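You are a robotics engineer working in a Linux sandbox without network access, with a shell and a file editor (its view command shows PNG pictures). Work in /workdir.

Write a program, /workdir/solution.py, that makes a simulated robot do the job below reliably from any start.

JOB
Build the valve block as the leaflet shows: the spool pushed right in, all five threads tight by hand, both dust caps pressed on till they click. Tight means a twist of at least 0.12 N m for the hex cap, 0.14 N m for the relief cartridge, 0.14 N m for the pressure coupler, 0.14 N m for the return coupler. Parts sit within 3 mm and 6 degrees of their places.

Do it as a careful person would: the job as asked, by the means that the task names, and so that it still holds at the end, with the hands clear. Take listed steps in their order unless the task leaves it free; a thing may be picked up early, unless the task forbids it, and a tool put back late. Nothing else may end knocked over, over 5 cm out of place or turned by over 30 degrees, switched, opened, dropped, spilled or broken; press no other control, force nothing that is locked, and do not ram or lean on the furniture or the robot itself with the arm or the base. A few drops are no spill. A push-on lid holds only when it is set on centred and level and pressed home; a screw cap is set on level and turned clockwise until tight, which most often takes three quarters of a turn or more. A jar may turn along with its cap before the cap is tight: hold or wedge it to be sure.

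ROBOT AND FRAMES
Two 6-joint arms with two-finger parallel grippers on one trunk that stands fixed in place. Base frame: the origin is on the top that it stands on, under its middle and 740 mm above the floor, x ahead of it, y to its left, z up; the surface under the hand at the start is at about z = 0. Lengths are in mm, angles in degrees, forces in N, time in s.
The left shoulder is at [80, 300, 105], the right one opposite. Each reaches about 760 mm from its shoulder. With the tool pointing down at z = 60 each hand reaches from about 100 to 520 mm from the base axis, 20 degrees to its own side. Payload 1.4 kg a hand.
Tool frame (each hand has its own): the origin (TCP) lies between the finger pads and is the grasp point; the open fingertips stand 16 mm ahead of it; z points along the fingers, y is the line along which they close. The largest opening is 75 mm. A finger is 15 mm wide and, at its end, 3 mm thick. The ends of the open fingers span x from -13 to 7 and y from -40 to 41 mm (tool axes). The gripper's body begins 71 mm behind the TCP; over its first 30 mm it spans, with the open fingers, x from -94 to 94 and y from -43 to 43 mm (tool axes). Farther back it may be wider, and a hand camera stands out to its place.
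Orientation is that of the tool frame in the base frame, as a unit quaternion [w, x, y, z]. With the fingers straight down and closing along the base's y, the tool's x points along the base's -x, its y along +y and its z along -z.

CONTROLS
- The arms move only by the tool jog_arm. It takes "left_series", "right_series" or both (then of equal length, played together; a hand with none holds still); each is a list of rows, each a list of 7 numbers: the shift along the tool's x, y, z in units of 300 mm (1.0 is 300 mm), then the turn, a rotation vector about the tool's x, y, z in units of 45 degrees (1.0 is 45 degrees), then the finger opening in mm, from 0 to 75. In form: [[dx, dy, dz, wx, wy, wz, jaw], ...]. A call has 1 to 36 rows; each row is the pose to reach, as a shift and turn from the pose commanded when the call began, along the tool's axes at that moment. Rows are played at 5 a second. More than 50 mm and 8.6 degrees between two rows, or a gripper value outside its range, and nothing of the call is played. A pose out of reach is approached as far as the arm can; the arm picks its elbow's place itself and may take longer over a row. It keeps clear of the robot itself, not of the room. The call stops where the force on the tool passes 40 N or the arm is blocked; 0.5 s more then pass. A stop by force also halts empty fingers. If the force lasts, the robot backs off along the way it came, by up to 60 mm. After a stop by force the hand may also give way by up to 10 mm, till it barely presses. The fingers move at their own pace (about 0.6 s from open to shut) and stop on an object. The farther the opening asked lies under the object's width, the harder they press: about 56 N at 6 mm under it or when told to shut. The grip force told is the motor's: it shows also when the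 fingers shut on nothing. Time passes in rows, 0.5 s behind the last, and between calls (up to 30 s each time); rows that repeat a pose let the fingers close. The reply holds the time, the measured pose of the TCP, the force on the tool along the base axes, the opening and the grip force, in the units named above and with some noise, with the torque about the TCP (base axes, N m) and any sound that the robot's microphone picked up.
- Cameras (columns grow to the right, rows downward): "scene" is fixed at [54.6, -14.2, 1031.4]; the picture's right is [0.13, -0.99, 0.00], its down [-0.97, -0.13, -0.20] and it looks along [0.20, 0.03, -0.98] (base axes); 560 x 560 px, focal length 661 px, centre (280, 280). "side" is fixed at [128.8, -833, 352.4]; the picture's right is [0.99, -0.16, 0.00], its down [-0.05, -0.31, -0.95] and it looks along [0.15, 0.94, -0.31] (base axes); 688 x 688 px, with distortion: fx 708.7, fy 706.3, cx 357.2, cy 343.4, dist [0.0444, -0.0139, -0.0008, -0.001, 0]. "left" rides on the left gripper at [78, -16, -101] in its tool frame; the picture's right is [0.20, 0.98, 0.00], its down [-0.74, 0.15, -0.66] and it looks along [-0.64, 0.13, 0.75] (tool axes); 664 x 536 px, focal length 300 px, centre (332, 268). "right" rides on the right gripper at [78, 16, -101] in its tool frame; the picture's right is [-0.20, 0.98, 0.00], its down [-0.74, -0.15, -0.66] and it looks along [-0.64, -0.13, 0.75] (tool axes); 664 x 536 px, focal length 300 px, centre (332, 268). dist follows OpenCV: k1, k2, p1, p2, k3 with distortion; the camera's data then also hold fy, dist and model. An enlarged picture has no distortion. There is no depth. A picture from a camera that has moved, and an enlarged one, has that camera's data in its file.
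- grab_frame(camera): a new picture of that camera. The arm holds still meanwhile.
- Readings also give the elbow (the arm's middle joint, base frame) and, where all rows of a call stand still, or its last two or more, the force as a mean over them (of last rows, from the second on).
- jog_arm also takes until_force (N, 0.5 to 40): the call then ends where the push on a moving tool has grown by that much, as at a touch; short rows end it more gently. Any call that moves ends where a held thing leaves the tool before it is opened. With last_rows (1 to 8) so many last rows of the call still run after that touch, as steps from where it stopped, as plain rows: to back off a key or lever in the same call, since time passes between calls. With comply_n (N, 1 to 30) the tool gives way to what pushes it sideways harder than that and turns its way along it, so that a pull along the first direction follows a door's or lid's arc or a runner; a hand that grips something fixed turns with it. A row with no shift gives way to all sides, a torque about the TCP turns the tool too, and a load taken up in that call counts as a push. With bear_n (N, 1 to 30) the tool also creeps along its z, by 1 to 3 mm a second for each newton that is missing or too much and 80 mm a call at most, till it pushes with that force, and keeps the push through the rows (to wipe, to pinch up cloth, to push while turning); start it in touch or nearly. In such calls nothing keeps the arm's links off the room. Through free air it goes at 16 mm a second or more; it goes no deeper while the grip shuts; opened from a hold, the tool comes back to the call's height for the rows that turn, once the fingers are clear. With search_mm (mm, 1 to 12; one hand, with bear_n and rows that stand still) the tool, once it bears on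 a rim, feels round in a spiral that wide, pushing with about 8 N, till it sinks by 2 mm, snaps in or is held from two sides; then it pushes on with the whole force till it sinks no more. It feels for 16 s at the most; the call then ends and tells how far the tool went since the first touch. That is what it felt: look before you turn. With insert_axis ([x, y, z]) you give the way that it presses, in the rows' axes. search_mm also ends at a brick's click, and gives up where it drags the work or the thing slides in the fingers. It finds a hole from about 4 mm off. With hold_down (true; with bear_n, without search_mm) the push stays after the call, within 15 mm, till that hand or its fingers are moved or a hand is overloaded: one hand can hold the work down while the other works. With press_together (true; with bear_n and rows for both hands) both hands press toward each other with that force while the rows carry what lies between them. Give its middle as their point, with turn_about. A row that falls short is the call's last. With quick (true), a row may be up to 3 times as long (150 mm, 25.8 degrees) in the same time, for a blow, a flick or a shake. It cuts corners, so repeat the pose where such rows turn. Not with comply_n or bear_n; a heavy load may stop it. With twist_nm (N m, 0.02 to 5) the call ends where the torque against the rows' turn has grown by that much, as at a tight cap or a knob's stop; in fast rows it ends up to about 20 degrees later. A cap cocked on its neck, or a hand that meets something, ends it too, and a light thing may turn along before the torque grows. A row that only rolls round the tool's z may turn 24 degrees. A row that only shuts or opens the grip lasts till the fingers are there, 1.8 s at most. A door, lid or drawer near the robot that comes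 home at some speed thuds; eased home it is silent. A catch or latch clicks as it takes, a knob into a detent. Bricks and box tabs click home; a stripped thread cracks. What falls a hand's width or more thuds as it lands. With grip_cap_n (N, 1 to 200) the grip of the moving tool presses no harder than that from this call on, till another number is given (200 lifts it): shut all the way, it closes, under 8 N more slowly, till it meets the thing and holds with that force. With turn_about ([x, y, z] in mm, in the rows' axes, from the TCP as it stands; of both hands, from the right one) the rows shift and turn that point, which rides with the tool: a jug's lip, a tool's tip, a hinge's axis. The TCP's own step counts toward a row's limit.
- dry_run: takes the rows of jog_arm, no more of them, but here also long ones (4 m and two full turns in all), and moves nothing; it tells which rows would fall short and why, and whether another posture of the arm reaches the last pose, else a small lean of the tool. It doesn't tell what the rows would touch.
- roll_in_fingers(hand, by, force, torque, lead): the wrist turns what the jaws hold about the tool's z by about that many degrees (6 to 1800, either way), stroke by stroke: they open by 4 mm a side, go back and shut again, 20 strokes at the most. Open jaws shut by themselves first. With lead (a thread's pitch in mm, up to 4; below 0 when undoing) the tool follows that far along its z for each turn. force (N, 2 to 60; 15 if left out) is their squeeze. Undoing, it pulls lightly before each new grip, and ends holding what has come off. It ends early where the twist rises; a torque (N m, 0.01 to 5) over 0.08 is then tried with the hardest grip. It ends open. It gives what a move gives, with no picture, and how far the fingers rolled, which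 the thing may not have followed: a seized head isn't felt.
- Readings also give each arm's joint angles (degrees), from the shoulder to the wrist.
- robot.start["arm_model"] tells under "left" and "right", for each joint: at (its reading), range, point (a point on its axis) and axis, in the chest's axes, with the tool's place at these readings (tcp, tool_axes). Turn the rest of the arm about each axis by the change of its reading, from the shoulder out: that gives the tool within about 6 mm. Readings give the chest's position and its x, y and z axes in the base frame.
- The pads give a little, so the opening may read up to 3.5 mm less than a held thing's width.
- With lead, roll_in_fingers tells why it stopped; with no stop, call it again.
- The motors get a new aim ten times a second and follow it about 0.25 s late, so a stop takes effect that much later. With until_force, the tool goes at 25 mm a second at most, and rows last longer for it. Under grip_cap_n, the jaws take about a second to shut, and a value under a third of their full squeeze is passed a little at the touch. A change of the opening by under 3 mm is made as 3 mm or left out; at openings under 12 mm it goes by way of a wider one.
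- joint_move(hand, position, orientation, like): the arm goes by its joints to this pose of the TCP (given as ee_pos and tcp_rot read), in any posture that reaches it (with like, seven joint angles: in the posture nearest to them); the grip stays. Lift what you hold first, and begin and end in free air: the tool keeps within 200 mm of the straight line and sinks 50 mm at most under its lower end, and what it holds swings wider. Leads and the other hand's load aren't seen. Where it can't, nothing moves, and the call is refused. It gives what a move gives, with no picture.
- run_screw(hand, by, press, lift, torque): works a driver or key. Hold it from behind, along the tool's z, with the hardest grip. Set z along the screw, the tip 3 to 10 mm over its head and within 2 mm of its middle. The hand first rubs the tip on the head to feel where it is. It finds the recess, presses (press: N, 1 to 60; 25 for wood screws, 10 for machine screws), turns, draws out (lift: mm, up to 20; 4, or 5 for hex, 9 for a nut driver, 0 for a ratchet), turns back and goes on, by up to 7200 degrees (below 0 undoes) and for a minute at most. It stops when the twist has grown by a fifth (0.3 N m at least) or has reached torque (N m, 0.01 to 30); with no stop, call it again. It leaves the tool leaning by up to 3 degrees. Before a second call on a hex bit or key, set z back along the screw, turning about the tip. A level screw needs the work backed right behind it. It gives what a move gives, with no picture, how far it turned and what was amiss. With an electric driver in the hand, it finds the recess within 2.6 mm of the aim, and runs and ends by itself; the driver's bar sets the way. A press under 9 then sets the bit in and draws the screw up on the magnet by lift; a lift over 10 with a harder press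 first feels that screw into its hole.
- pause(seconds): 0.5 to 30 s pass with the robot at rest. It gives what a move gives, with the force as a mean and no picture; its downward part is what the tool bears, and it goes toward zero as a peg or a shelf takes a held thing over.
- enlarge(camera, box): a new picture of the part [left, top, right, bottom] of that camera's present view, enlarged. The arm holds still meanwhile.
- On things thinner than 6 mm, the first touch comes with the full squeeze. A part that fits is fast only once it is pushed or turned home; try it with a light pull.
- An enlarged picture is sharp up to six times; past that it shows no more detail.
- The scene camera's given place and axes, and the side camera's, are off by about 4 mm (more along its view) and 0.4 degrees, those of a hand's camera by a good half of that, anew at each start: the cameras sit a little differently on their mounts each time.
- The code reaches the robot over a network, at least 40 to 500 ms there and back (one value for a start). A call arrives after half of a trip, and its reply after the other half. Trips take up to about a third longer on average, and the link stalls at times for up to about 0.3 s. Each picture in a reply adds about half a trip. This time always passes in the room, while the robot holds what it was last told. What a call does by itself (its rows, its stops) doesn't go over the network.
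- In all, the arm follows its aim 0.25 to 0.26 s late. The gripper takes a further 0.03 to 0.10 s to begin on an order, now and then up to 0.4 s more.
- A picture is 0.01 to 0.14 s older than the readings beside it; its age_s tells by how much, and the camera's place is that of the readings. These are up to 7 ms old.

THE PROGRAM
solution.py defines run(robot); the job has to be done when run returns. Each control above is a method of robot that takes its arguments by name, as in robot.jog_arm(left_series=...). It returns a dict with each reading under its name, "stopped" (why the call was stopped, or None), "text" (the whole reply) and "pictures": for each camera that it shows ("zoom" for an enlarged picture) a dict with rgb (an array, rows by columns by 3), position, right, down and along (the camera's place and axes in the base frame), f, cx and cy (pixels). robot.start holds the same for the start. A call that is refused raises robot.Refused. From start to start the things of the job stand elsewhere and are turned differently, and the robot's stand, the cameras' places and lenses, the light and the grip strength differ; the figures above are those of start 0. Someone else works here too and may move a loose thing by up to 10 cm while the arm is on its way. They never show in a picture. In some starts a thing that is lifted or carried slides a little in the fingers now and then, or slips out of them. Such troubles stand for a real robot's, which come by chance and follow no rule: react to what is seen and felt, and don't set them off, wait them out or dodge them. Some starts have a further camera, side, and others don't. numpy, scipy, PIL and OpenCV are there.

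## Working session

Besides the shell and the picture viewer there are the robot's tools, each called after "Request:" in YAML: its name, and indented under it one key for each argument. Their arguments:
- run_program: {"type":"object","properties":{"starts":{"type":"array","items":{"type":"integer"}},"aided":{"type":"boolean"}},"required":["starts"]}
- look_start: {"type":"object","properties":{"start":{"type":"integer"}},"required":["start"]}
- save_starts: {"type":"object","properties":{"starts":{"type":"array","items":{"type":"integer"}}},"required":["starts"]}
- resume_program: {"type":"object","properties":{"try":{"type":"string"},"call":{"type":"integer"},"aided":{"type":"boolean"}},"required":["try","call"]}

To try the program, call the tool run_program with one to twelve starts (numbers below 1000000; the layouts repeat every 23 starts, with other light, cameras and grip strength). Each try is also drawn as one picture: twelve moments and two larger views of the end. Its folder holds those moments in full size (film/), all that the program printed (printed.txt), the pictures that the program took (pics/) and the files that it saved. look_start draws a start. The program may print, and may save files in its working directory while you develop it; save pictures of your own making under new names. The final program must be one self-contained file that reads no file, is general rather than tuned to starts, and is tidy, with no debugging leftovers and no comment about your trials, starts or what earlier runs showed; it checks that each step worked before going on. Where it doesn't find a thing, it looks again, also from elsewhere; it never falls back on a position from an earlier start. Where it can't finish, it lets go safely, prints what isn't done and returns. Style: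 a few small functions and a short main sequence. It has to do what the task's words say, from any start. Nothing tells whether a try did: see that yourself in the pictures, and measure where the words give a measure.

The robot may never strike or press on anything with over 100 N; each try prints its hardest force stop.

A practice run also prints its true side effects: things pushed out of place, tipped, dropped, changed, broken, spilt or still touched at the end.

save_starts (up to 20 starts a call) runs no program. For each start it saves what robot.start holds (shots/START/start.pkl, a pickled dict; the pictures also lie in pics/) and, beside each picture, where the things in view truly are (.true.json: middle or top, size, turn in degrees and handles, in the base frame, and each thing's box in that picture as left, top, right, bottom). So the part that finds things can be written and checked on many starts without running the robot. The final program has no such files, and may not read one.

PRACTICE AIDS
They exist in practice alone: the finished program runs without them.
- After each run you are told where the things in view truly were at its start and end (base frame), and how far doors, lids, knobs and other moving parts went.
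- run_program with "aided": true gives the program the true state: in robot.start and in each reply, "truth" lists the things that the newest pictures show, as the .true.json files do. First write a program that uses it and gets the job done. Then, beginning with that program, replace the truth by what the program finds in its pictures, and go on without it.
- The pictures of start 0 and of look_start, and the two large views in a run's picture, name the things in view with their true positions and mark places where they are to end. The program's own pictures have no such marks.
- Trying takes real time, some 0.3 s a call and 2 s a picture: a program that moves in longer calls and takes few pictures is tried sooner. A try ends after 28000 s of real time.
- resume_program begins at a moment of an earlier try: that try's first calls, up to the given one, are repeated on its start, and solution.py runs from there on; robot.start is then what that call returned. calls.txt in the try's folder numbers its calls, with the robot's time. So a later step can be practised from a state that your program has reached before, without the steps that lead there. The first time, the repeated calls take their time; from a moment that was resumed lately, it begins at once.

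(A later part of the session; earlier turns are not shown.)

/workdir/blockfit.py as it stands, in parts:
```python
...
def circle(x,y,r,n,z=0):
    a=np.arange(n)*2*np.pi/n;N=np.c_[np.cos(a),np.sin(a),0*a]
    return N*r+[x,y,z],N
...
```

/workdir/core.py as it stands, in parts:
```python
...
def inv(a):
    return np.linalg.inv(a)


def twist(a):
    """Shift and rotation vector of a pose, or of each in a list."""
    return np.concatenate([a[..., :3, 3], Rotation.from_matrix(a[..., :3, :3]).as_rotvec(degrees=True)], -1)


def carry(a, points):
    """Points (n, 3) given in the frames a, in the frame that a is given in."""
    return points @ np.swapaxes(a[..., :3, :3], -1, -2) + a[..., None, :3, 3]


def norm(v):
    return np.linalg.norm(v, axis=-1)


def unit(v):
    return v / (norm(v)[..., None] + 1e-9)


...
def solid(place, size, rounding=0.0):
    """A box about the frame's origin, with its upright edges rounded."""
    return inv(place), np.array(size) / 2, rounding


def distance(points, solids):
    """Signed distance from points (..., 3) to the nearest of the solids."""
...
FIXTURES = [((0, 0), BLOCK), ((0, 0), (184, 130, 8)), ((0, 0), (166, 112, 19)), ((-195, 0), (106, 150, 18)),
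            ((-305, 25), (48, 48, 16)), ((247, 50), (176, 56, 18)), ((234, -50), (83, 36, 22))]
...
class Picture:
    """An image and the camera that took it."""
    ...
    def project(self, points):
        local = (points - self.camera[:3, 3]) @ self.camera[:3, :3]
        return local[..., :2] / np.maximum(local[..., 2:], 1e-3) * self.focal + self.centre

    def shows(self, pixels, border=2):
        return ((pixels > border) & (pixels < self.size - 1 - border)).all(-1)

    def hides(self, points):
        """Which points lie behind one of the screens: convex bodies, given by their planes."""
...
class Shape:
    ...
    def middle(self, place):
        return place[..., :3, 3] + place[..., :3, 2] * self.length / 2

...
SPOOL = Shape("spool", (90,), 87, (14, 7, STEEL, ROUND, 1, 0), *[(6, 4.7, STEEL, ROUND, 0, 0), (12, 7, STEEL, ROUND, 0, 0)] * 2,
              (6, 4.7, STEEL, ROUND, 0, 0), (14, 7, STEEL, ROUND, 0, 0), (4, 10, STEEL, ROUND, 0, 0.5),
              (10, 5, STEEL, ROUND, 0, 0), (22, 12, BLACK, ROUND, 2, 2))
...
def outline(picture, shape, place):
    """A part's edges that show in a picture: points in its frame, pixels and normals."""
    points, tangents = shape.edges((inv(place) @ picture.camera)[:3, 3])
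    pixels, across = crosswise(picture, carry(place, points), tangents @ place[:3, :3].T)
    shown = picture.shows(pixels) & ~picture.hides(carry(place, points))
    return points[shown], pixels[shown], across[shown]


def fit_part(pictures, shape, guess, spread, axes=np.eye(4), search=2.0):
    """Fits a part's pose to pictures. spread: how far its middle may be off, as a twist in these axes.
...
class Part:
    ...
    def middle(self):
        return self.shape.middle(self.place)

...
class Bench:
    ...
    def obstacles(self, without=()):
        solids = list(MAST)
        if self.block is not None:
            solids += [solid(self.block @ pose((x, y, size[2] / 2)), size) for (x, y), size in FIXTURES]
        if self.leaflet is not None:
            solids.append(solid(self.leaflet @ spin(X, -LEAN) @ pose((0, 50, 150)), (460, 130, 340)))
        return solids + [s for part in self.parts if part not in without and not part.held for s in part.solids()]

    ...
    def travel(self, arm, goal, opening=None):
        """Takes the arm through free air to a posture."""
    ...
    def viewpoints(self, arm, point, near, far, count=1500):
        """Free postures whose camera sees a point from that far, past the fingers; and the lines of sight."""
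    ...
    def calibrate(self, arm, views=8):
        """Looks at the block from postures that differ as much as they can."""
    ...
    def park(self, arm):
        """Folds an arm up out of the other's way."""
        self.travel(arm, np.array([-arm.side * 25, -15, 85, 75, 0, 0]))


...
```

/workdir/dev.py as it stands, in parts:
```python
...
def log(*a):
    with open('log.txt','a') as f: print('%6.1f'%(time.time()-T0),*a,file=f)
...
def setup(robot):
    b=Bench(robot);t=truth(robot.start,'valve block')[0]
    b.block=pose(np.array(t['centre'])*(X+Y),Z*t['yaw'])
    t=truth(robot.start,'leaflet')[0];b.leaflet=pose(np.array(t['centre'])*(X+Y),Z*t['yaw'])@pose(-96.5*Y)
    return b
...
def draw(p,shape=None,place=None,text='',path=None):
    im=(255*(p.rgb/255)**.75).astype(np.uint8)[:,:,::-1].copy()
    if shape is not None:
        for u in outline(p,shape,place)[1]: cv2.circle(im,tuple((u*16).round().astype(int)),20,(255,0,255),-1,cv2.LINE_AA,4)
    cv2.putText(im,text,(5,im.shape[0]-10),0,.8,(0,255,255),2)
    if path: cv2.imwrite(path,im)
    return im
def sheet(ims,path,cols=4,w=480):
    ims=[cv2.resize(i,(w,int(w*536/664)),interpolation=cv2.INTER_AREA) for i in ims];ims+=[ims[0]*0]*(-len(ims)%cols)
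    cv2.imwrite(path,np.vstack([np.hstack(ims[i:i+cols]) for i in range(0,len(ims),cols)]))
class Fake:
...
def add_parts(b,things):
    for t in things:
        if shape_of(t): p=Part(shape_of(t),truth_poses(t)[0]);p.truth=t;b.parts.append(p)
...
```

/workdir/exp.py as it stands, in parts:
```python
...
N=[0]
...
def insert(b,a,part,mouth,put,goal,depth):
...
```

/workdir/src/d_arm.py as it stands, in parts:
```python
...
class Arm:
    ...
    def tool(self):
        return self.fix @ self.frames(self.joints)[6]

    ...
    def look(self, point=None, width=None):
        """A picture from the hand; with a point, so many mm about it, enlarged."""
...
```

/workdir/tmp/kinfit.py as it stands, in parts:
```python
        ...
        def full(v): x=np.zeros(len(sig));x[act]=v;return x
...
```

```bash
cd /workdir; df -h . | tail -1; cat > tmp/w1.py <<'E'
import sys; sys.path.insert(0,'/workdir')
from dev import *
im=np.full((900,1300,3),255,np.uint8);im2=im.copy()
P=lambda p:(int(650-p[1]),int(850-p[0]))
Q=lambda p:(int(650+p[0]),int(450-p[1]))
for n in range(23):
    b=setup(Fake(n));add_parts(b,b.robot.start['truth'])
    for p in b.parts:
        c=(0,0,255) if p.shape is SPOOL else (0,0,0)
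        cv2.circle(im,P(p.middle()),4,c,-1);cv2.circle(im2,Q(carry(inv(b.block),p.middle()[None])[0]),4,c,-1)
    cv2.circle(im,P(b.block[:3,3]),7,(255,0,0),-1)
    e=carry(b.leaflet,np.array([[-210,0,0],[210,0,0.]]));cv2.line(im,P(e[0]),P(e[1]),(0,160,0))
    e=carry(inv(b.block),e);cv2.line(im2,Q(e[0]),Q(e[1]),(0,160,0))
    s=b.robot.start['pictures']
    print(n,b.block[:2,3].round(),round(twist(b.block)[5]),len(b.parts),'scene',np.round(s['scene']['position']),np.round(s['scene']['along'],2),round(s['scene']['f']),'side' in s)
for v in range(-600,901,100):
    cv2.line(im,P((v,-650)),P((v,650)),(200,200,200));cv2.line(im,P((-100,v)),P((900,v)),(200,200,200))
    cv2.line(im2,Q((v,-650)),Q((v,650)),(200,200,200));cv2.line(im2,Q((-700,v)),Q((900,v)),(200,200,200))
cv2.circle(im,P((0,0)),45,(255,0,255));[cv2.circle(im,P((60,y)),45,(255,0,255)) for y in (-300,300)]
for (x,y),s in FIXTURES: cv2.rectangle(im2,Q((x-s[0]/2,y-s[1]/2)),Q((x+s[0]/2,y+s[1]/2)),(255,0,0))
cv2.imwrite('tmp/o.png',cv2.resize(np.vstack([im,im2[100:800]]),None,fx=.7,fy=.7,interpolation=cv2.INTER_AREA))
E
python3 tmp/w1.py
```

```text
/dev/vda        252G  3.1G   79G   4% /
0 [275.  30.] -90 12 scene [  55.  -14. 1031.] [ 0.2   0.03 -0.98] 661 True
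1 [275.  30.] -90 12 scene [-100.  114. 1054.] [ 0.33 -0.07 -0.94] 714 True
2 [275.  80.] -90 12 scene [-138. -427.  834.] [ 0.36  0.56 -0.74] 686 True
3 [275.  30.] -90 12 scene [-26. -88. 990.] [ 0.31  0.18 -0.94] 719 True
4 [225.  80.] -90 12 scene [ -72.  121. 1097.] [ 0.26 -0.02 -0.97] 630 True
5 [275. -70.] -90 12 scene [-121.   29.  997.] [ 0.42 -0.04 -0.9 ] 731 True
6 [ 275. -270.] -90 12 scene [-201.  467.  918.] [ 0.31 -0.62 -0.72] 633 True
7 [275. -70.] -90 12 scene [-148.   35. 1001.] [ 0.41 -0.03 -0.91] 715 True
8 [275. -70.] -90 12 scene [ 111.  124. 1049.] [ 0.13 -0.22 -0.97] 563 True
9 [275. -70.] -90 12 scene [-171. -501.  866.] [ 0.45  0.39 -0.8 ] 620 True
10 [275.  30.] -90 12 scene [-112. -164. 1071.] [ 0.29  0.09 -0.95] 603 True
11 [275. -70.] -90 12 scene [ -18.   89. 1049.] [ 0.28 -0.1  -0.95] 653 True
12 [275.  30.] -90 12 scene [-19. 875. 499.] [ 0.23 -0.86 -0.45] 605 True
13 [275.  30.] -90 12 scene [-38.  42. 999.] [ 0.34 -0.05 -0.94] 769 True
14 [275.  80.] -90 12 scene [ 178.   35. 1067.] [ 0.05  0.   -1.  ] 542 True
15 [520.  25.] 0 12 scene [ 373. -464. 1326.] [ 0.08  0.38 -0.92] 769 True
16 [225. 180.] -90 12 scene [ 276.  -94. 1497.] [-0.07  0.24 -0.97] 769 True
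17 [275.  30.] -90 11 scene [336. 887. 520.] [-0.18 -0.86 -0.47] 639 True
18 [ 275. -170.] -90 12 scene [ 461.   94. 1130.] [-0.14 -0.22 -0.96] 686 True
19 [225.  80.] -90 12 scene [ 170. 1015.  332.] [-0.04 -0.96 -0.26] 636 True
20 [275. 130.] -90 12 scene [-287. -390.  835.] [ 0.41  0.53 -0.74] 583 True
21 [225. -20.] -90 11 scene [   6. -265. 1010.] [ 0.2   0.26 -0.95] 640 True
22 [275.  80.] -90 12 scene [ 280. -824.  336.] [-0.04  0.97 -0.23] 769 True
```

View /workdir/tmp/o.png

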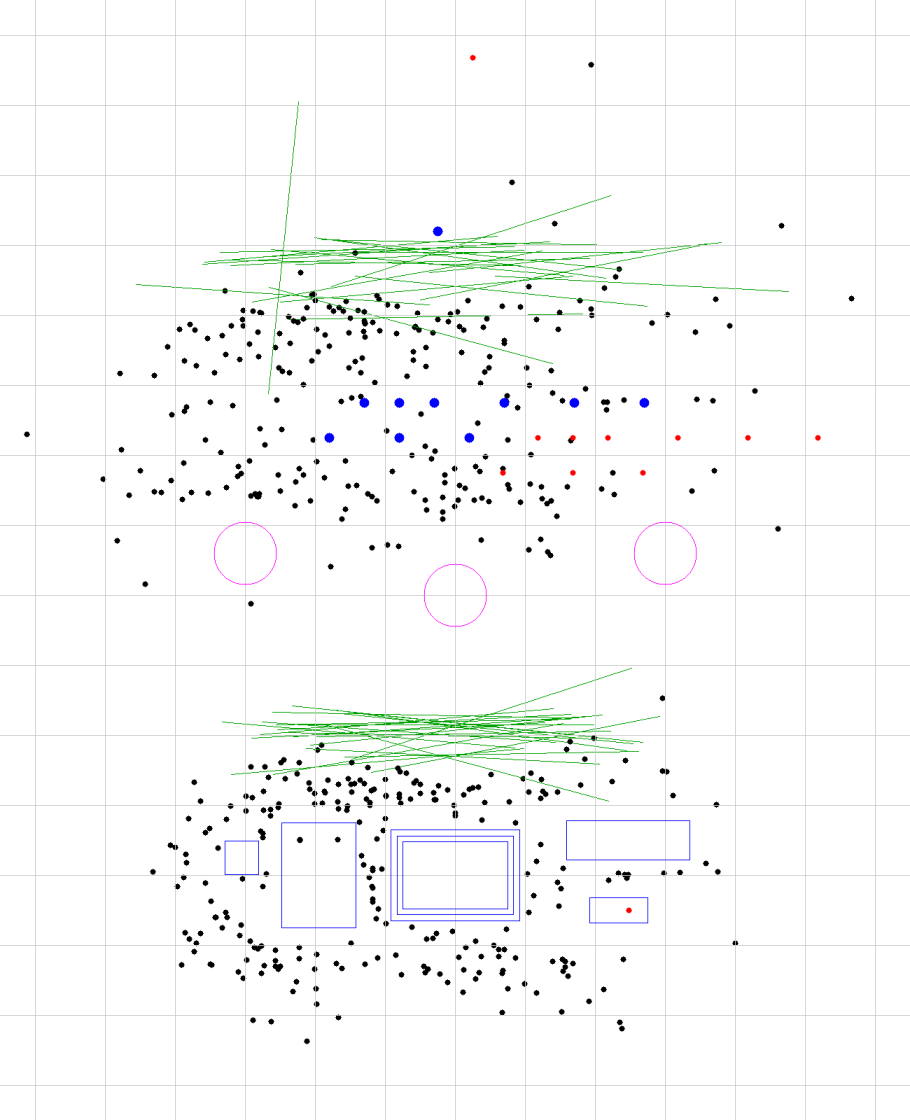

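```bash
cd /workdir; cat > exp2.py <<'E'
from exp import *
import copy
def store(p,tag,extra=None):
    N[0]+=1;q=copy.copy(p);q.rgb=cv2.imencode('.png',p.rgb.astype(np.uint8))[1];pickle.dump((q,tag,extra),open('s%03d.pkl'%N[0],'wb'))
def sight(b,eyes,points,without=()):
    feet=[solid(a.foot,(100,100,320),50) for a in b.arms]
    rays=points[...,None,:]+np.geomspace(12,300,16)[:,None]*unit(eyes-points)[...,None,:]
    return distance(rays,b.obstacles(without)+feet).min(-1)
def view2(b,a,point,near,far):
    q,s=b.viewpoints(a,point,near,far,2500)
    if not len(q): return False
    c=np.abs(q-a.q).max(1)*.5+150*s[:,2]+60*(sight(b,point-s*200,point,b.parts)<3)
    b.travel(a,q[c.argmin()]);return True
def collect(robot):
    b=setup(robot);things={}
    def note(r):
        for t in r['truth']: things[t['name'],tuple(np.round(t['centre'],-1))]=t
    note(robot.start)
    for a in b.arms: b.park(a)
    for a in b.arms: b.calibrate(a);b.park(a)
    cells=carry(b.block,np.array(list(itertools.product(range(-440,421,30),range(-250,261,30),[8.]))))
    cells=cells[distance(cells,b.obstacles()[:3]+b.obstacles()[-1:])>0]
    for a in b.arms:
        todo=cells[(cells[:,1]*a.side<=0)]
        while len(todo):
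            dens=(norm(todo[:,None]-todo)<100).sum(1);k=(dens-0.01*norm(todo-a.tool()[:3,3])).argmax();point=todo[k]
            if dens[k]<4: break
            keep=norm(todo-point)>50
            try:
                if view2(b,a,point,280,380):
                    p=a.look(point,280);r=robot.grab_frame(camera=a.name);note(r);eye=p.camera[:3,3]
                    seen=lambda c:p.shows(p.project(c),45)&~p.hides(c)&(unit(eye-c)[:,2]>.6)&(sight(b,eye,c)>0)
                    store(p,'tile',point);store(Picture(r['pictures'][a.name],p.camera,p.screens),'wide');keep&=~seen(todo);cells=cells[~seen(cells)]
                    log(a.name,point,unit(eye-point)[2].round(2),seen(todo).sum(),len(todo))
            except Setback as e: log(e)
            todo=todo[keep]
        b.park(a)
    pickle.dump((list(things.values()),b.block,b.leaflet),open('things.pkl','wb'))
E
cat > solution.py <<'E'
import sys; sys.path.insert(0,'/workdir')
from exp2 import *
def run(robot): collect(robot)
E
python3 - <<'E'
import pickle
print([n for n in range(40) if 'side' not in pickle.load(open(f'/workdir/shots/{n}/start.pkl','rb'))['pictures']])
E
```

```text
[]
```

Request:
run_program:
  starts: [3,4,6,10,16,20,21,23]
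  aided: true

```text
start 3: the program ran to its end; ended at 147 s after 79 calls; force stops 0; side effects: none; picture: runs/013_start3/film.png
truly, at the start (base frame, mm): poppet middle [157.0, 141.0, 9.0], turned 149.0 degrees; poppet spring middle [378.0, 108.0, 8.0], turned 127.0 degrees; poppet middle [222.0, -75.0, 9.0], turned 118.0 degrees; poppet spring middle [277.0, -73.0, 7.0], turned 169.0 degrees; control spool middle [225.0, -218.0, 23.0], turned 180.0 degrees; hex cap middle [376.0, 282.0, 10.0], turned 86.0 degrees; hex cap middle [375.0, 152.0, 10.0], turned -173.0 degrees; relief cartridge middle [127.0, 1.0, 13.0], turned -80.0 degrees; pressure coupler middle [276.0, -212.0, 12.0], turned -24.0 degrees; return coupler middle [412.0, -93.0, 14.0], turned 21.0 degrees; dust cap middle [204.0, 335.0, 9.0], turned 66.0 degrees; dust cap middle [145.0, 280.0, 11.0], turned -72.0 degrees; leaflet middle [590.0, 79.0, 133.0], turned -87.0 degrees; valve block middle [275.0, 30.0, 34.0], turned -90.0 degrees; seal box middle [703.0, 445.0, 30.0], turned -100.0 degrees; carton middle [695.0, -480.0, 55.0], turned -89.0 degrees
truly, at the end (base frame, mm): poppet middle [157.0, 141.0, 9.0], turned 149.0 degrees; poppet spring middle [378.0, 108.0, 8.0], turned 127.0 degrees; poppet middle [222.0, -75.0, 9.0], turned 118.0 degrees; poppet spring middle [277.0, -73.0, 7.0], turned 169.0 degrees; control spool middle [225.0, -218.0, 23.0], turned 180.0 degrees; hex cap middle [376.0, 282.0, 10.0], turned 86.0 degrees; hex cap middle [375.0, 152.0, 10.0], turned -173.0 degrees; relief cartridge middle [127.0, 1.0, 13.0], turned -80.0 degrees; pressure coupler middle [276.0, -212.0, 12.0], turned -24.0 degrees; return coupler middle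 [412.0, -93.0, 14.0], turned 21.0 degrees; dust cap middle [204.0, 335.0, 9.0], turned 66.0 degrees; dust cap middle [145.0, 280.0, 11.0], turned -72.0 degrees

start 4: the program ran to its end; ended at 123 s after 70 calls; force stops 0; side effects: none; picture: runs/013_start4/film.png
truly, at the start (base frame, mm): poppet middle [109.0, 18.0, 9.0], turned 98.0 degrees; poppet spring middle [318.0, 344.0, 8.0], turned -175.0 degrees; poppet middle [348.0, 196.0, 9.0], turned -160.0 degrees; poppet spring middle [320.0, 247.0, 8.0], turned 33.0 degrees; control spool middle [175.0, -168.0, 23.0], turned 180.0 degrees; hex cap middle [403.0, 277.0, 10.0], turned 36.0 degrees; hex cap middle [222.0, 203.0, 11.0], turned -140.0 degrees; relief cartridge middle [341.0, -49.0, 13.0], turned -173.0 degrees; pressure coupler middle [348.0, 60.0, 12.0], turned 144.0 degrees; return coupler middle [181.0, -68.0, 14.0], turned 41.0 degrees; dust cap middle [164.0, 406.0, 9.0], turned -114.0 degrees; dust cap middle [208.0, 477.0, 11.0], turned 46.0 degrees; leaflet middle [494.0, 29.0, 133.0], turned -89.0 degrees; carton middle [645.0, -430.0, 55.0], turned -89.0 degrees; valve block middle [225.0, 80.0, 34.0], turned -90.0 degrees; seal box middle [653.0, 495.0, 30.0], turned -100.0 degrees
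truly, at the end (base frame, mm): poppet middle [109.0, 18.0, 9.0], turned 98.0 degrees; poppet spring middle [318.0, 344.0, 8.0], turned -175.0 degrees; poppet middle [348.0, 196.0, 9.0], turned -160.0 degrees; poppet spring middle [320.0, 247.0, 8.0], turned 33.0 degrees; control spool middle [175.0, -168.0, 23.0], turned 180.0 degrees; hex cap middle [403.0, 277.0, 10.0], turned 36.0 degrees; hex cap middle [222.0, 203.0, 11.0], turned -140.0 degrees; relief cartridge middle [341.0, -49.0, 13.0], turned -173.0 degrees; pressure coupler middle [348.0, 60.0, 12.0], turned 144.0 degrees; return coupler middle [181.0, -68.0, 14.0], turned 41.0 degrees; dust cap middle [164.0, 406.0, 9.0], turned -114.0 degrees; dust cap middle [208.0, 477.0, 11.0], turned 46.0 degrees; valve block middle [225.0, 80.0, 34.0], turned -90.0 degrees; carton middle [645.0, -430.0, 55.0], turned -89.0 degrees; seal box middle [653.0, 495.0, 30.0], turned -100.0 degrees

start 6: the program ran to its end; ended at 114 s after 73 calls; force stops 0; side effects: none; picture: runs/013_start6/film.png
truly, at the start (base frame, mm): poppet middle [289.0, -139.0, 9.0], turned 130.0 degrees; poppet spring middle [401.0, -303.0, 8.0], turned 179.0 degrees; poppet middle [313.0, 69.0, 9.0], turned -99.0 degrees; poppet spring middle [304.0, 115.0, 8.0], turned 72.0 degrees; control spool middle [225.0, -518.0, 23.0], turned 180.0 degrees; hex cap middle [325.0, -48.0, 18.0], turned -90.0 degrees; hex cap middle [325.0, -102.0, 18.0], turned -90.0 degrees; relief cartridge middle [385.0, -392.0, 13.0], turned -118.0 degrees; pressure coupler middle [424.0, -566.0, 12.0], turned 84.0 degrees; return coupler middle [95.0, -461.0, 14.0], turned -21.0 degrees; dust cap middle [153.0, -14.0, 9.0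], turned 92.0 degrees; dust cap middle [200.0, 62.0, 11.0], turned 37.0 degrees; leaflet middle [541.0, -272.0, 133.0], turned -93.0 degrees; valve block middle [275.0, -270.0, 34.0], turned -90.0 degrees; seal box middle [695.0, 280.0, 30.0], turned -94.0 degrees; clip box middle [545.0, 600.0, 30.0], turned -99.0 degrees
truly, at the end (base frame, mm): poppet middle [289.0, -139.0, 9.0], turned 130.0 degrees; poppet spring middle [401.0, -303.0, 8.0], turned 179.0 degrees; poppet middle [313.0, 69.0, 9.0], turned -99.0 degrees; poppet spring middle [304.0, 115.0, 8.0], turned 72.0 degrees; control spool middle [225.0, -518.0, 23.0], turned 180.0 degrees; hex cap middle [325.0, -48.0, 18.0], turned -90.0 degrees; hex cap middle [325.0, -102.0, 18.0], turned -90.0 degrees; relief cartridge middle [385.0, -392.0, 13.0], turned -118.0 degrees; pressure coupler middle [424.0, -566.0, 12.0], turned 84.0 degrees; return coupler middle [95.0, -461.0, 14.0], turned -21.0 degrees; dust cap middle [153.0, -14.0, 9.0], turned 92.0 degrees; dust cap middle [200.0, 62.0, 11.0], turned 37.0 degrees; valve block middle [275.0, -270.0, 34.0], turned -90.0 degrees; leaflet middle [541.0, -272.0, 133.0], turned -93.0 degrees; clip box middle [545.0, 600.0, 30.0], turned -99.0 degrees

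start 10: the program ran to its end; ended at 106 s after 70 calls; force stops 0; side effects: none; picture: runs/013_start10/film.png
truly, at the start (base frame, mm): poppet middle [282.0, 148.0, 7.0], turned -146.0 degrees; poppet spring middle [145.0, 286.0, 8.0], turned 23.0 degrees; poppet middle [263.0, 387.0, 9.0], turned 28.0 degrees; poppet spring middle [392.0, 231.0, 8.0], turned 9.0 degrees; control spool middle [225.0, -218.0, 23.0], turned 180.0 degrees; hex cap middle [325.0, 252.0, 18.0], turned -90.0 degrees; hex cap middle [388.0, 129.0, 10.0], turned 75.0 degrees; relief cartridge middle [155.0, -123.0, 13.0], turned 97.0 degrees; pressure coupler middle [439.0, -213.0, 12.0], turned -36.0 degrees; return coupler middle [178.0, -370.0, 14.0], turned -20.0 degrees; dust cap middle [154.0, 327.0, 9.0], turned -135.0 degrees; dust cap middle [359.0, 294.0, 11.0], turned 175.0 degrees; leaflet middle [550.0, 99.0, 133.0], turned -80.0 degrees; valve block middle [275.0, 30.0, 34.0], turned -90.0 degrees; seal box middle [703.0, 445.0, 30.0], turned -100.0 degrees; carton middle [695.0, -480.0, 55.0], turned -89.0 degrees
truly, at the end (base frame, mm): poppet middle [282.0, 148.0, 7.0], turned -146.0 degrees; poppet spring middle [145.0, 286.0, 8.0], turned 23.0 degrees; poppet middle [263.0, 387.0, 9.0], turned 28.0 degrees; poppet spring middle [392.0, 231.0, 8.0], turned 9.0 degrees; control spool middle [225.0, -218.0, 23.0], turned 180.0 degrees; hex cap middle [325.0, 252.0, 18.0], turned -90.0 degrees; hex cap middle [388.0, 129.0, 10.0], turned 75.0 degrees; relief cartridge middle [155.0, -123.0, 13.0], turned 97.0 degrees; pressure coupler middle [439.0, -213.0, 12.0], turned -36.0 degrees; return coupler middle [178.0, -370.0, 14.0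], turned -20.0 degrees; dust cap middle [154.0, 327.0, 9.0], turned -135.0 degrees; dust cap middle [359.0, 294.0, 11.0], turned 175.0 degrees; leaflet middle [550.0, 99.0, 133.0], turned -80.0 degrees

start 16: the program ran to its end; ended at 123 s after 85 calls; force stops 0; side effects: none; picture: runs/013_start16/film.png
truly, at the start (base frame, mm): poppet middle [360.0, 236.0, 9.0], turned 105.0 degrees; poppet spring middle [328.0, 370.0, 8.0], turned -51.0 degrees; poppet middle [206.0, 29.0, 9.0], turned 54.0 degrees; poppet spring middle [78.0, 483.0, 8.0], turned 166.0 degrees; control spool middle [175.0, -68.0, 23.0], turned 180.0 degrees; hex cap middle [344.0, 328.0, 10.0], turned -44.0 degrees; hex cap middle [317.0, 479.0, 10.0], turned 98.0 degrees; relief cartridge middle [70.0, 81.0, 13.0], turned 9.0 degrees; pressure coupler middle [421.0, -18.0, 12.0], turned -154.0 degrees; return coupler middle [369.0, 129.0, 14.0], turned -11.0 degrees; dust cap middle [16.0, 443.0, 9.0], turned 172.0 degrees; dust cap middle [230.0, 612.0, 11.0], turned -88.0 degrees; leaflet middle [525.0, 239.0, 133.0], turned -94.0 degrees; valve block middle [225.0, 180.0, 34.0], turned -90.0 degrees; carton middle [645.0, -330.0, 55.0], turned -89.0 degrees; seal box middle [653.0, 595.0, 30.0], turned -100.0 degrees
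truly, at the end (base frame, mm): poppet middle [360.0, 236.0, 9.0], turned 105.0 degrees; poppet spring middle [328.0, 370.0, 8.0], turned -51.0 degrees; poppet middle [206.0, 29.0, 9.0], turned 54.0 degrees; poppet spring middle [78.0, 483.0, 8.0], turned 166.0 degrees; control spool middle [175.0, -68.0, 23.0], turned 180.0 degrees; hex cap middle [344.0, 328.0, 10.0], turned -44.0 degrees; hex cap middle [317.0, 479.0, 10.0], turned 98.0 degrees; relief cartridge middle [70.0, 81.0, 13.0], turned 9.0 degrees; pressure coupler middle [421.0, -18.0, 12.0], turned -154.0 degrees; return coupler middle [369.0, 129.0, 14.0], turned -11.0 degrees; dust cap middle [16.0, 443.0, 9.0], turned 172.0 degrees; dust cap middle [230.0, 612.0, 11.0], turned -88.0 degrees; leaflet middle [525.0, 239.0, 133.0], turned -94.0 degrees; valve block middle [225.0, 180.0, 34.0], turned -90.0 degrees; carton middle [645.0, -330.0, 55.0], turned -89.0 degrees; carton middle [495.0, -730.0, 55.0], turned -91.0 degrees

start 20: the program ran to its end; ended at 121 s after 76 calls; force stops 0; side effects: none; picture: runs/013_start20/film.png
truly, at the start (base frame, mm): poppet middle [166.0, 503.0, 9.0], turned 133.0 degrees; poppet spring middle [192.0, 157.0, 7.0], turned -100.0 degrees; poppet middle [237.0, 248.0, 7.0], turned 2.0 degrees; poppet spring middle [390.0, 118.0, 8.0], turned -150.0 degrees; control spool middle [225.0, -118.0, 23.0], turned 180.0 degrees; hex cap middle [404.0, 279.0, 10.0], turned -102.0 degrees; hex cap middle [421.0, 200.0, 10.0], turned 156.0 degrees; relief cartridge middle [394.0, 25.0, 13.0], turned 64.0 degrees; pressure coupler middle [268.0, -89.0, 12.0], turned -95.0 degrees; return coupler middle [65.0, -105.0, 14.0], turned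 51.0 degrees; dust cap middle [142.0, 292.0, 9.0], turned -18.0 degrees; dust cap middle [258.0, 405.0, 12.0], turned 75.0 degrees; valve block middle [275.0, 130.0, 34.0], turned -90.0 degrees; leaflet middle [583.0, 158.0, 133.0], turned -86.0 degrees; carton middle [695.0, -380.0, 55.0], turned -89.0 degrees; seal box middle [703.0, 545.0, 30.0], turned -100.0 degrees
truly, at the end (base frame, mm): poppet middle [166.0, 503.0, 9.0], turned 133.0 degrees; poppet spring middle [192.0, 157.0, 7.0], turned -100.0 degrees; poppet middle [237.0, 248.0, 7.0], turned 2.0 degrees; poppet spring middle [390.0, 118.0, 8.0], turned -150.0 degrees; control spool middle [225.0, -118.0, 23.0], turned 180.0 degrees; hex cap middle [404.0, 279.0, 10.0], turned -102.0 degrees; hex cap middle [421.0, 200.0, 10.0], turned 156.0 degrees; relief cartridge middle [394.0, 25.0, 13.0], turned 64.0 degrees; pressure coupler middle [268.0, -89.0, 12.0], turned -95.0 degrees; return coupler middle [65.0, -105.0, 14.0], turned 51.0 degrees; dust cap middle [142.0, 292.0, 9.0], turned -18.0 degrees; dust cap middle [258.0, 405.0, 12.0], turned 75.0 degrees; valve block middle [275.0, 130.0, 34.0], turned -90.0 degrees; leaflet middle [583.0, 158.0, 133.0], turned -86.0 degrees

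start 21: the program ran to its end; ended at 116 s after 70 calls; force stops 0; side effects: none; picture: runs/013_start21/film.png
truly, at the start (base frame, mm): poppet middle [318.0, 135.0, 9.0], turned 96.0 degrees; poppet spring middle [279.0, 255.0, 8.0], turned -109.0 degrees; poppet middle [235.0, 98.0, 9.0], turned -171.0 degrees; poppet spring middle [300.0, -106.0, 10.0], turned 149.0 degrees; control spool middle [175.0, -268.0, 23.0], turned 180.0 degrees; hex cap middle [390.0, 225.0, 10.0], turned -2.0 degrees; hex cap middle [336.0, 60.0, 10.0], turned 58.0 degrees; relief cartridge middle [177.0, 90.0, 13.0], turned 132.0 degrees; pressure coupler middle [347.0, -9.0, 12.0], turned 98.0 degrees; return coupler middle [57.0, -136.0, 14.0], turned 44.0 degrees; dust cap middle [41.0, 178.0, 9.0], turned -59.0 degrees; leaflet middle [530.0, -76.0, 133.0], turned -96.0 degrees; seal box middle [653.0, 395.0, 30.0], turned -100.0 degrees; valve block middle [225.0, -20.0, 34.0], turned -90.0 degrees; carton middle [645.0, -530.0, 55.0], turned -89.0 degrees
truly, at the end (base frame, mm): poppet middle [318.0, 135.0, 9.0], turned 96.0 degrees; poppet spring middle [279.0, 255.0, 8.0], turned -109.0 degrees; poppet middle [235.0, 98.0, 9.0], turned -171.0 degrees; poppet spring middle [300.0, -106.0, 10.0], turned 149.0 degrees; control spool middle [175.0, -268.0, 23.0], turned 180.0 degrees; hex cap middle [390.0, 225.0, 10.0], turned -2.0 degrees; hex cap middle [336.0, 60.0, 10.0], turned 58.0 degrees; relief cartridge middle [177.0, 90.0, 13.0], turned 132.0 degrees; pressure coupler middle [347.0, -9.0, 12.0], turned 98.0 degrees; return coupler middle [57.0, -136.0, 14.0], turned 44.0 degrees; dust cap middle [41.0, 178.0, 9.0], turned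 -59.0 degrees; dust cap middle [132.0, 351.0, 11.0], turned 157.0 degrees; carton middle [645.0, -530.0, 55.0], turned -89.0 degrees; seal box middle [653.0, 395.0, 30.0], turned -100.0 degrees

start 23: the program ran to its end; ended at 115 s after 81 calls; force stops 0; side effects: none; picture: runs/013_start23/film.png
truly, at the start (base frame, mm): poppet middle [389.0, 129.0, 9.0], turned -5.0 degrees; poppet spring middle [403.0, 54.0, 8.0], turned 37.0 degrees; poppet middle [198.0, -43.0, 9.0], turned -176.0 degrees; poppet spring middle [195.0, 34.0, 7.0], turned 87.0 degrees; control spool middle [225.0, -218.0, 23.0], turned 180.0 degrees; hex cap middle [325.0, 252.0, 18.0], turned -90.0 degrees; hex cap middle [380.0, 198.0, 10.0], turned 44.0 degrees; relief cartridge middle [140.0, 18.0, 13.0], turned 26.0 degrees; pressure coupler middle [280.0, -345.0, 12.0], turned 114.0 degrees; return coupler middle [409.0, -194.0, 14.0], turned -2.0 degrees; dust cap middle [174.0, 306.0, 9.0], turned 26.0 degrees; dust cap middle [222.0, 357.0, 11.0], turned 74.0 degrees; valve block middle [275.0, 30.0, 34.0], turned -90.0 degrees; leaflet middle [597.0, 7.0, 133.0], turned -72.0 degrees; seal box middle [703.0, 445.0, 30.0], turned -100.0 degrees; carton middle [695.0, -480.0, 55.0], turned -89.0 degrees
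truly, at the end (base frame, mm): poppet middle [389.0, 129.0, 9.0], turned -5.0 degrees; poppet spring middle [403.0, 54.0, 8.0], turned 37.0 degrees; poppet middle [198.0, -43.0, 9.0], turned -176.0 degrees; poppet spring middle [195.0, 34.0, 7.0], turned 87.0 degrees; control spool middle [225.0, -218.0, 23.0], turned 180.0 degrees; hex cap middle [325.0, 252.0, 18.0], turned -90.0 degrees; hex cap middle [380.0, 198.0, 10.0], turned 44.0 degrees; relief cartridge middle [140.0, 18.0, 13.0], turned 26.0 degrees; pressure coupler middle [280.0, -345.0, 12.0], turned 114.0 degrees; return coupler middle [409.0, -194.0, 14.0], turned -2.0 degrees; dust cap middle [174.0, 306.0, 9.0], turned 26.0 degrees; dust cap middle [222.0, 357.0, 11.0], turned 74.0 degrees
```

```bash
cd /workdir; cat >> dev.py <<'E'
def load_survey(run):
    import glob
    things,block,leaflet=pickle.load(open(f'/workdir/runs/{run}/things.pkl','rb'));pics=[]
    for f in sorted(glob.glob(f'/workdir/runs/{run}/s???.pkl')):
        p,tag,extra=pickle.load(open(f,'rb'));p.rgb=cv2.imdecode(p.rgb,1).astype(np.float32);pics.append((p,tag,extra))
    return things,block,leaflet,pics
E
tmp/L 013_start3; cat > tmp/w2.py <<'E'
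import sys; sys.path.insert(0,'/workdir')
from dev import *
things,block,leaflet,pics=load_survey(sys.argv[1])
sheet([draw(p) for p,tag,_ in pics if tag=='tile'][:12],'tmp/o.png',4,480)
E
python3 tmp/w2.py 013_start3
```

```text
98.7 left [295. 380. 8.] 0.94 66 254
104.5 left [385. 140. 8.] 0.99 55 179
109.8 left [115. 110. 8.] 0.95 47 124
117.9 left [535. 380. 8.] 0.99 16 53
123.4 left [265. 290. 8.] 0.96 11 37
129.2 left [55. 470. 8.] 0.81 9 26
137.4 left [25. 140. 8.] 0.86 6 17
144.8 left [355. 50. 8.] 0.97 5 11
153.4 right [295. -280. 8.] 0.96 68 192
158.6 right [265. -100. 8.] 0.94 37 106
164.1 right [475. -160. 8.] 0.95 16 53
168.9 right [475. -310. 8.] 1.0 9 37
176.9 right [85. -100. 8.] 0.92 10 22
```

View /workdir/tmp/o.png

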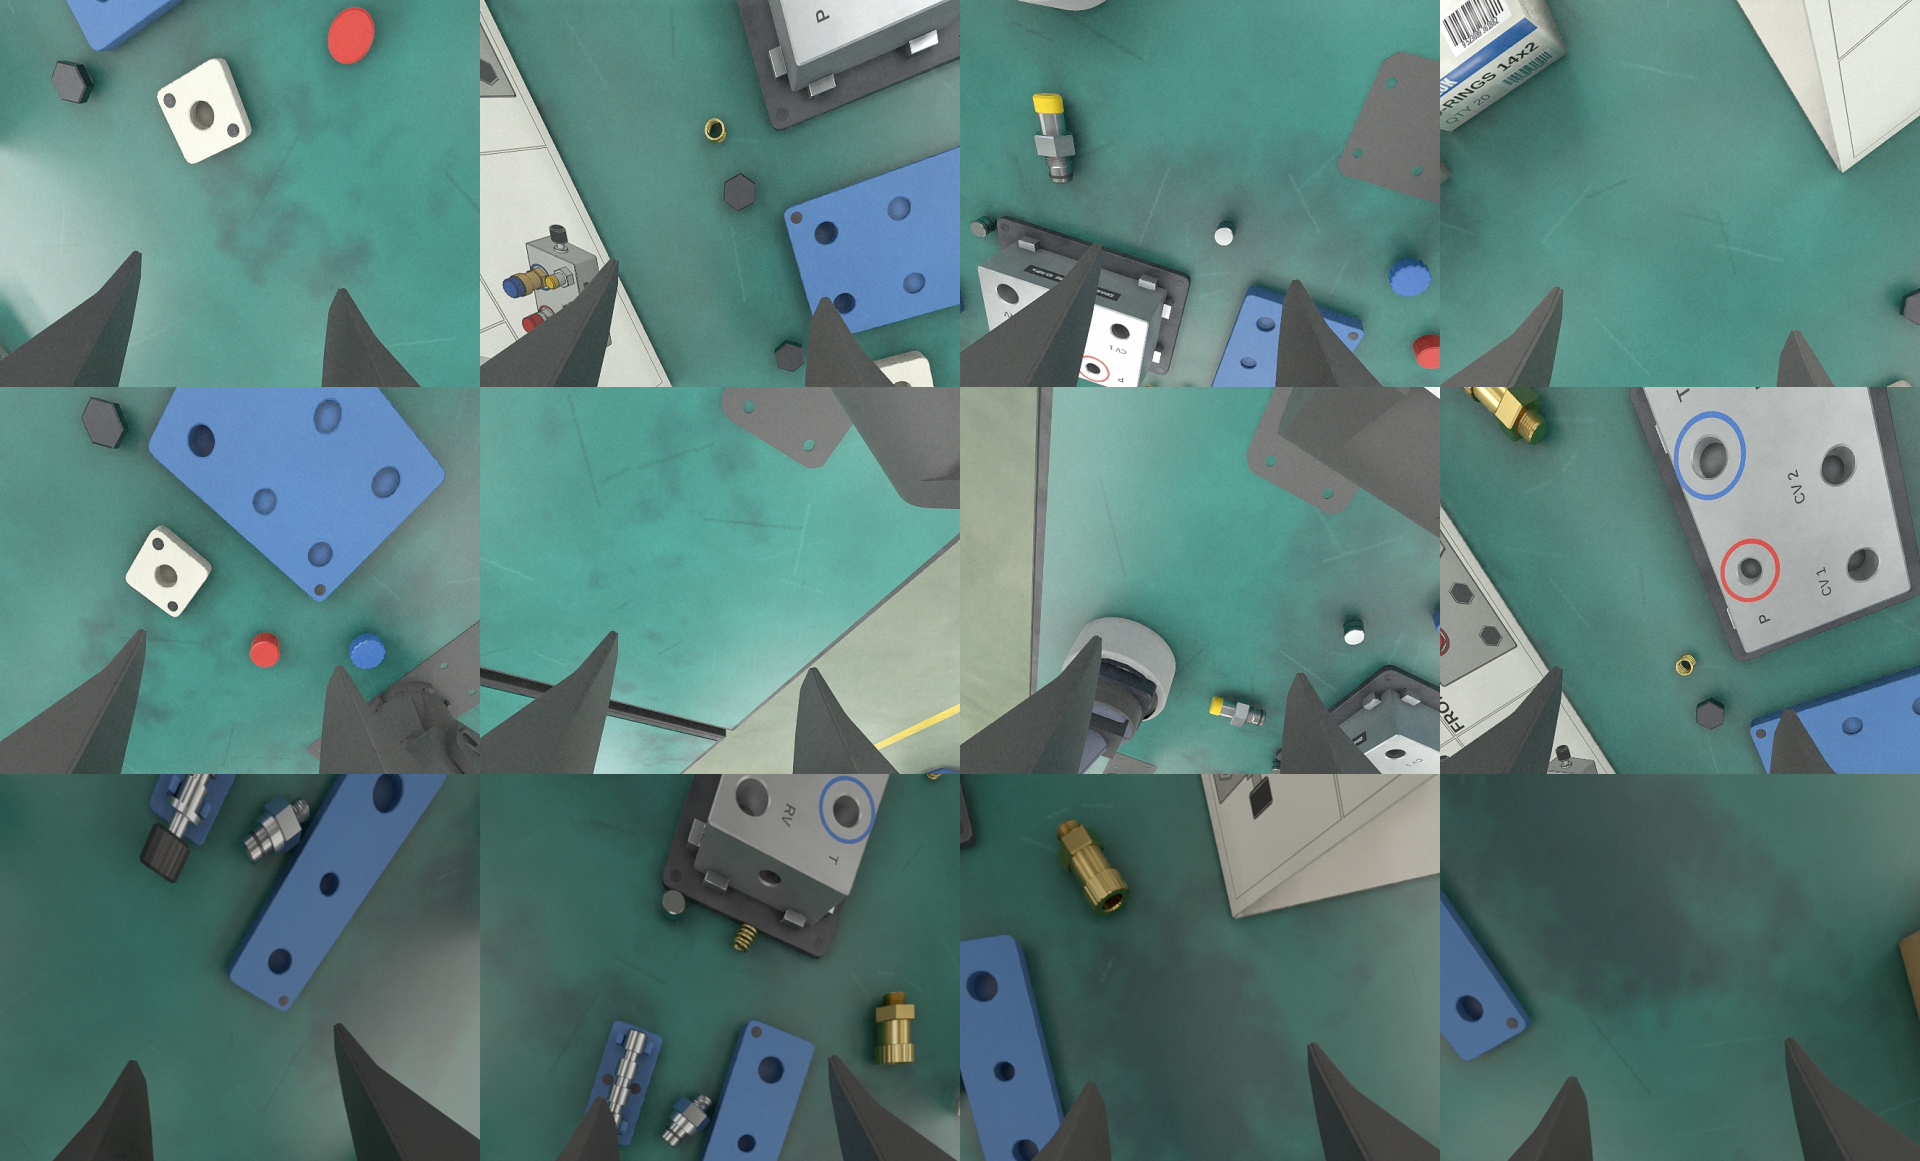

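```bash
cd /workdir; cat > tmp/w3.py <<'E'
import sys,glob; sys.path.insert(0,'/workdir')
from dev import *
for f in sorted(glob.glob('runs/01[012]_start*/d???.pkl')):
    p,n,place,text=pickle.load(open(f,'rb'))
    if n in ('return coupler','hex cap','blue dust cap') and not text.startswith('left'):
        e=unit(p.camera[:3,3]-place[:3,3]);print(f[5:-4],n[:3],text,round(np.degrees(np.arccos(e@place[:3,2]))),end=' | ')
E
python3 tmp/w3.py
```

```text
010_start1/d011 hex exam 0.87 25 | 010_start1/d012 hex pre 0.81 27 | 010_start1/d013 hex hand 0.72 32 | 010_start1/d014 hex hand 0.68 32 | 010_start1/d016 hex port 0.81 28 | 010_start1/d017 hex port 0.79 32 | 010_start1/d018 hex port 0.82 32 | 010_start1/d019 hex port 0.81 31 | 010_start1/d020 hex port 0.81 31 | 010_start1/d021 hex port 0.79 31 | 010_start1/d022 hex port 0.77 32 | 010_start1/d023 hex port 0.77 31 | 010_start1/d024 hex port 0.77 32 | 010_start1/d047 ret exam 0.58 78 | 010_start1/d048 ret pre 0.73 35 | 010_start1/d049 ret hand 0.69 28 | 010_start1/d050 ret hand 0.65 26 | 010_start1/d052 ret port 0.21 34 | 010_start1/d053 ret port 0.22 38 | 010_start1/d054 ret port 0.16 38 | 010_start1/d055 ret port 0.21 39 | 010_start1/d056 ret port 0.19 39 | 010_start1/d057 ret port 0.19 39 | 010_start16/d011 hex exam 0.77 28 | 010_start16/d012 hex pre 0.71 27 | 010_start16/d013 hex hand 0.68 33 | 010_start16/d014 hex hand 0.72 33 | 010_start16/d016 hex port 0.76 29 | 010_start16/d017 hex port 0.78 32 | 010_start16/d018 hex port 0.79 33 | 010_start16/d019 hex port 0.80 33 | 010_start16/d020 hex port 0.78 33 | 010_start16/d021 hex port 0.73 32 | 010_start16/d022 hex port 0.76 33 | 010_start16/d023 hex port 0.76 33 | 010_start16/d024 hex port 0.76 33 | 010_start16/d037 ret exam 0.35 87 | 010_start16/d038 ret pre 0.71 24 | 010_start16/d039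 ret hand 0.66 14 | 010_start16/d040 ret hand 0.61 14 | 010_start16/d042 ret port 0.66 26 | 010_start16/d043 ret port 0.65 27 | 010_start16/d044 ret port 0.65 27 | 010_start16/d045 ret port 0.68 27 | 010_start16/d046 ret port 0.67 27 | 010_start16/d047 ret port 0.68 27 | 011_start22/d001 ret exam 0.57 99 | 011_start22/d002 blu exam 0.46 11 | 011_start22/d003 blu pre 0.44 14 | 011_start22/d004 blu hand 0.46 18 | 011_start22/d005 blu hand 0.49 17 | 011_start22/d006 blu in 17 | 012_start13/d008 ret exam 0.14 137 | 012_start13/d009 ret pre 0.35 22 | 012_start13/d010 ret hand 0.06 13 | 012_start13/d012 ret hand 0.01 13 | 012_start13/d013 ret in 13 | 012_start13/d015 blu exam 0.26 10 | 012_start13/d016 blu pre 0.48 38 | 012_start13/d017 blu hand 0.53 48 | 012_start13/d019 blu hand 0.48 48 | 012_start13/d020 blu in 48 | 012_start16/d008 hex exam 0.77 27 | 012_start16/d009 hex pre 0.71 27 | 012_start16/d010 hex hand 0.74 32 | 012_start16/d012 hex hand 0.76 32 | 012_start16/d013 hex in 32 | 
```

```bash
cd /workdir; cat > tmp/w4.py <<'E'
import sys,glob; sys.path.insert(0,'/workdir')
from dev import *
import core
SH={s.name:s for s in vars(core).values() if isinstance(s,Shape)}
ims=[]
for f in sys.argv[1:]:
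    p,n,place,text=pickle.load(open('runs/'+f+'.pkl','rb'));p.rgb=p.rgb.astype(np.float32);s=SH[n]
    place,met=fit_part([p],s,place,(2,2,2,3,3,5))
    u=outline(p,s,place)[1];c=(u.min(0)+u.max(0))/2;h=np.ptp(u,axis=0).max()/2*1.15
    im=draw(p);k=240/h;M=np.array([[k,0,240-k*c[0]],[0,k,240-k*c[1]]]);im=cv2.warpAffine(im,M,(480,480),flags=cv2.INTER_CUBIC)
    for v in (u-c)*k+240: cv2.circle(im,tuple((v*16).round().astype(int)),18,(255,0,255),-1,cv2.LINE_AA,4)
    cv2.putText(im,'%s %.2f'%(f[4:],met),(5,470),0,.6,(0,255,255),2);ims.append(im)
ims+=[ims[0]*0]*(-len(ims)%4)
cv2.imwrite('tmp/o.png',np.vstack([np.hstack(ims[i:i+4]) for i in range(0,len(ims),4)]))
E
python3 tmp/w4.py 010_start1/d047 010_start16/d037 011_start22/d001 010_start1/d052 010_start16/d042 012_start13/d017 012_start13/d016 012_start16/d010
```

```text
(no output)
```

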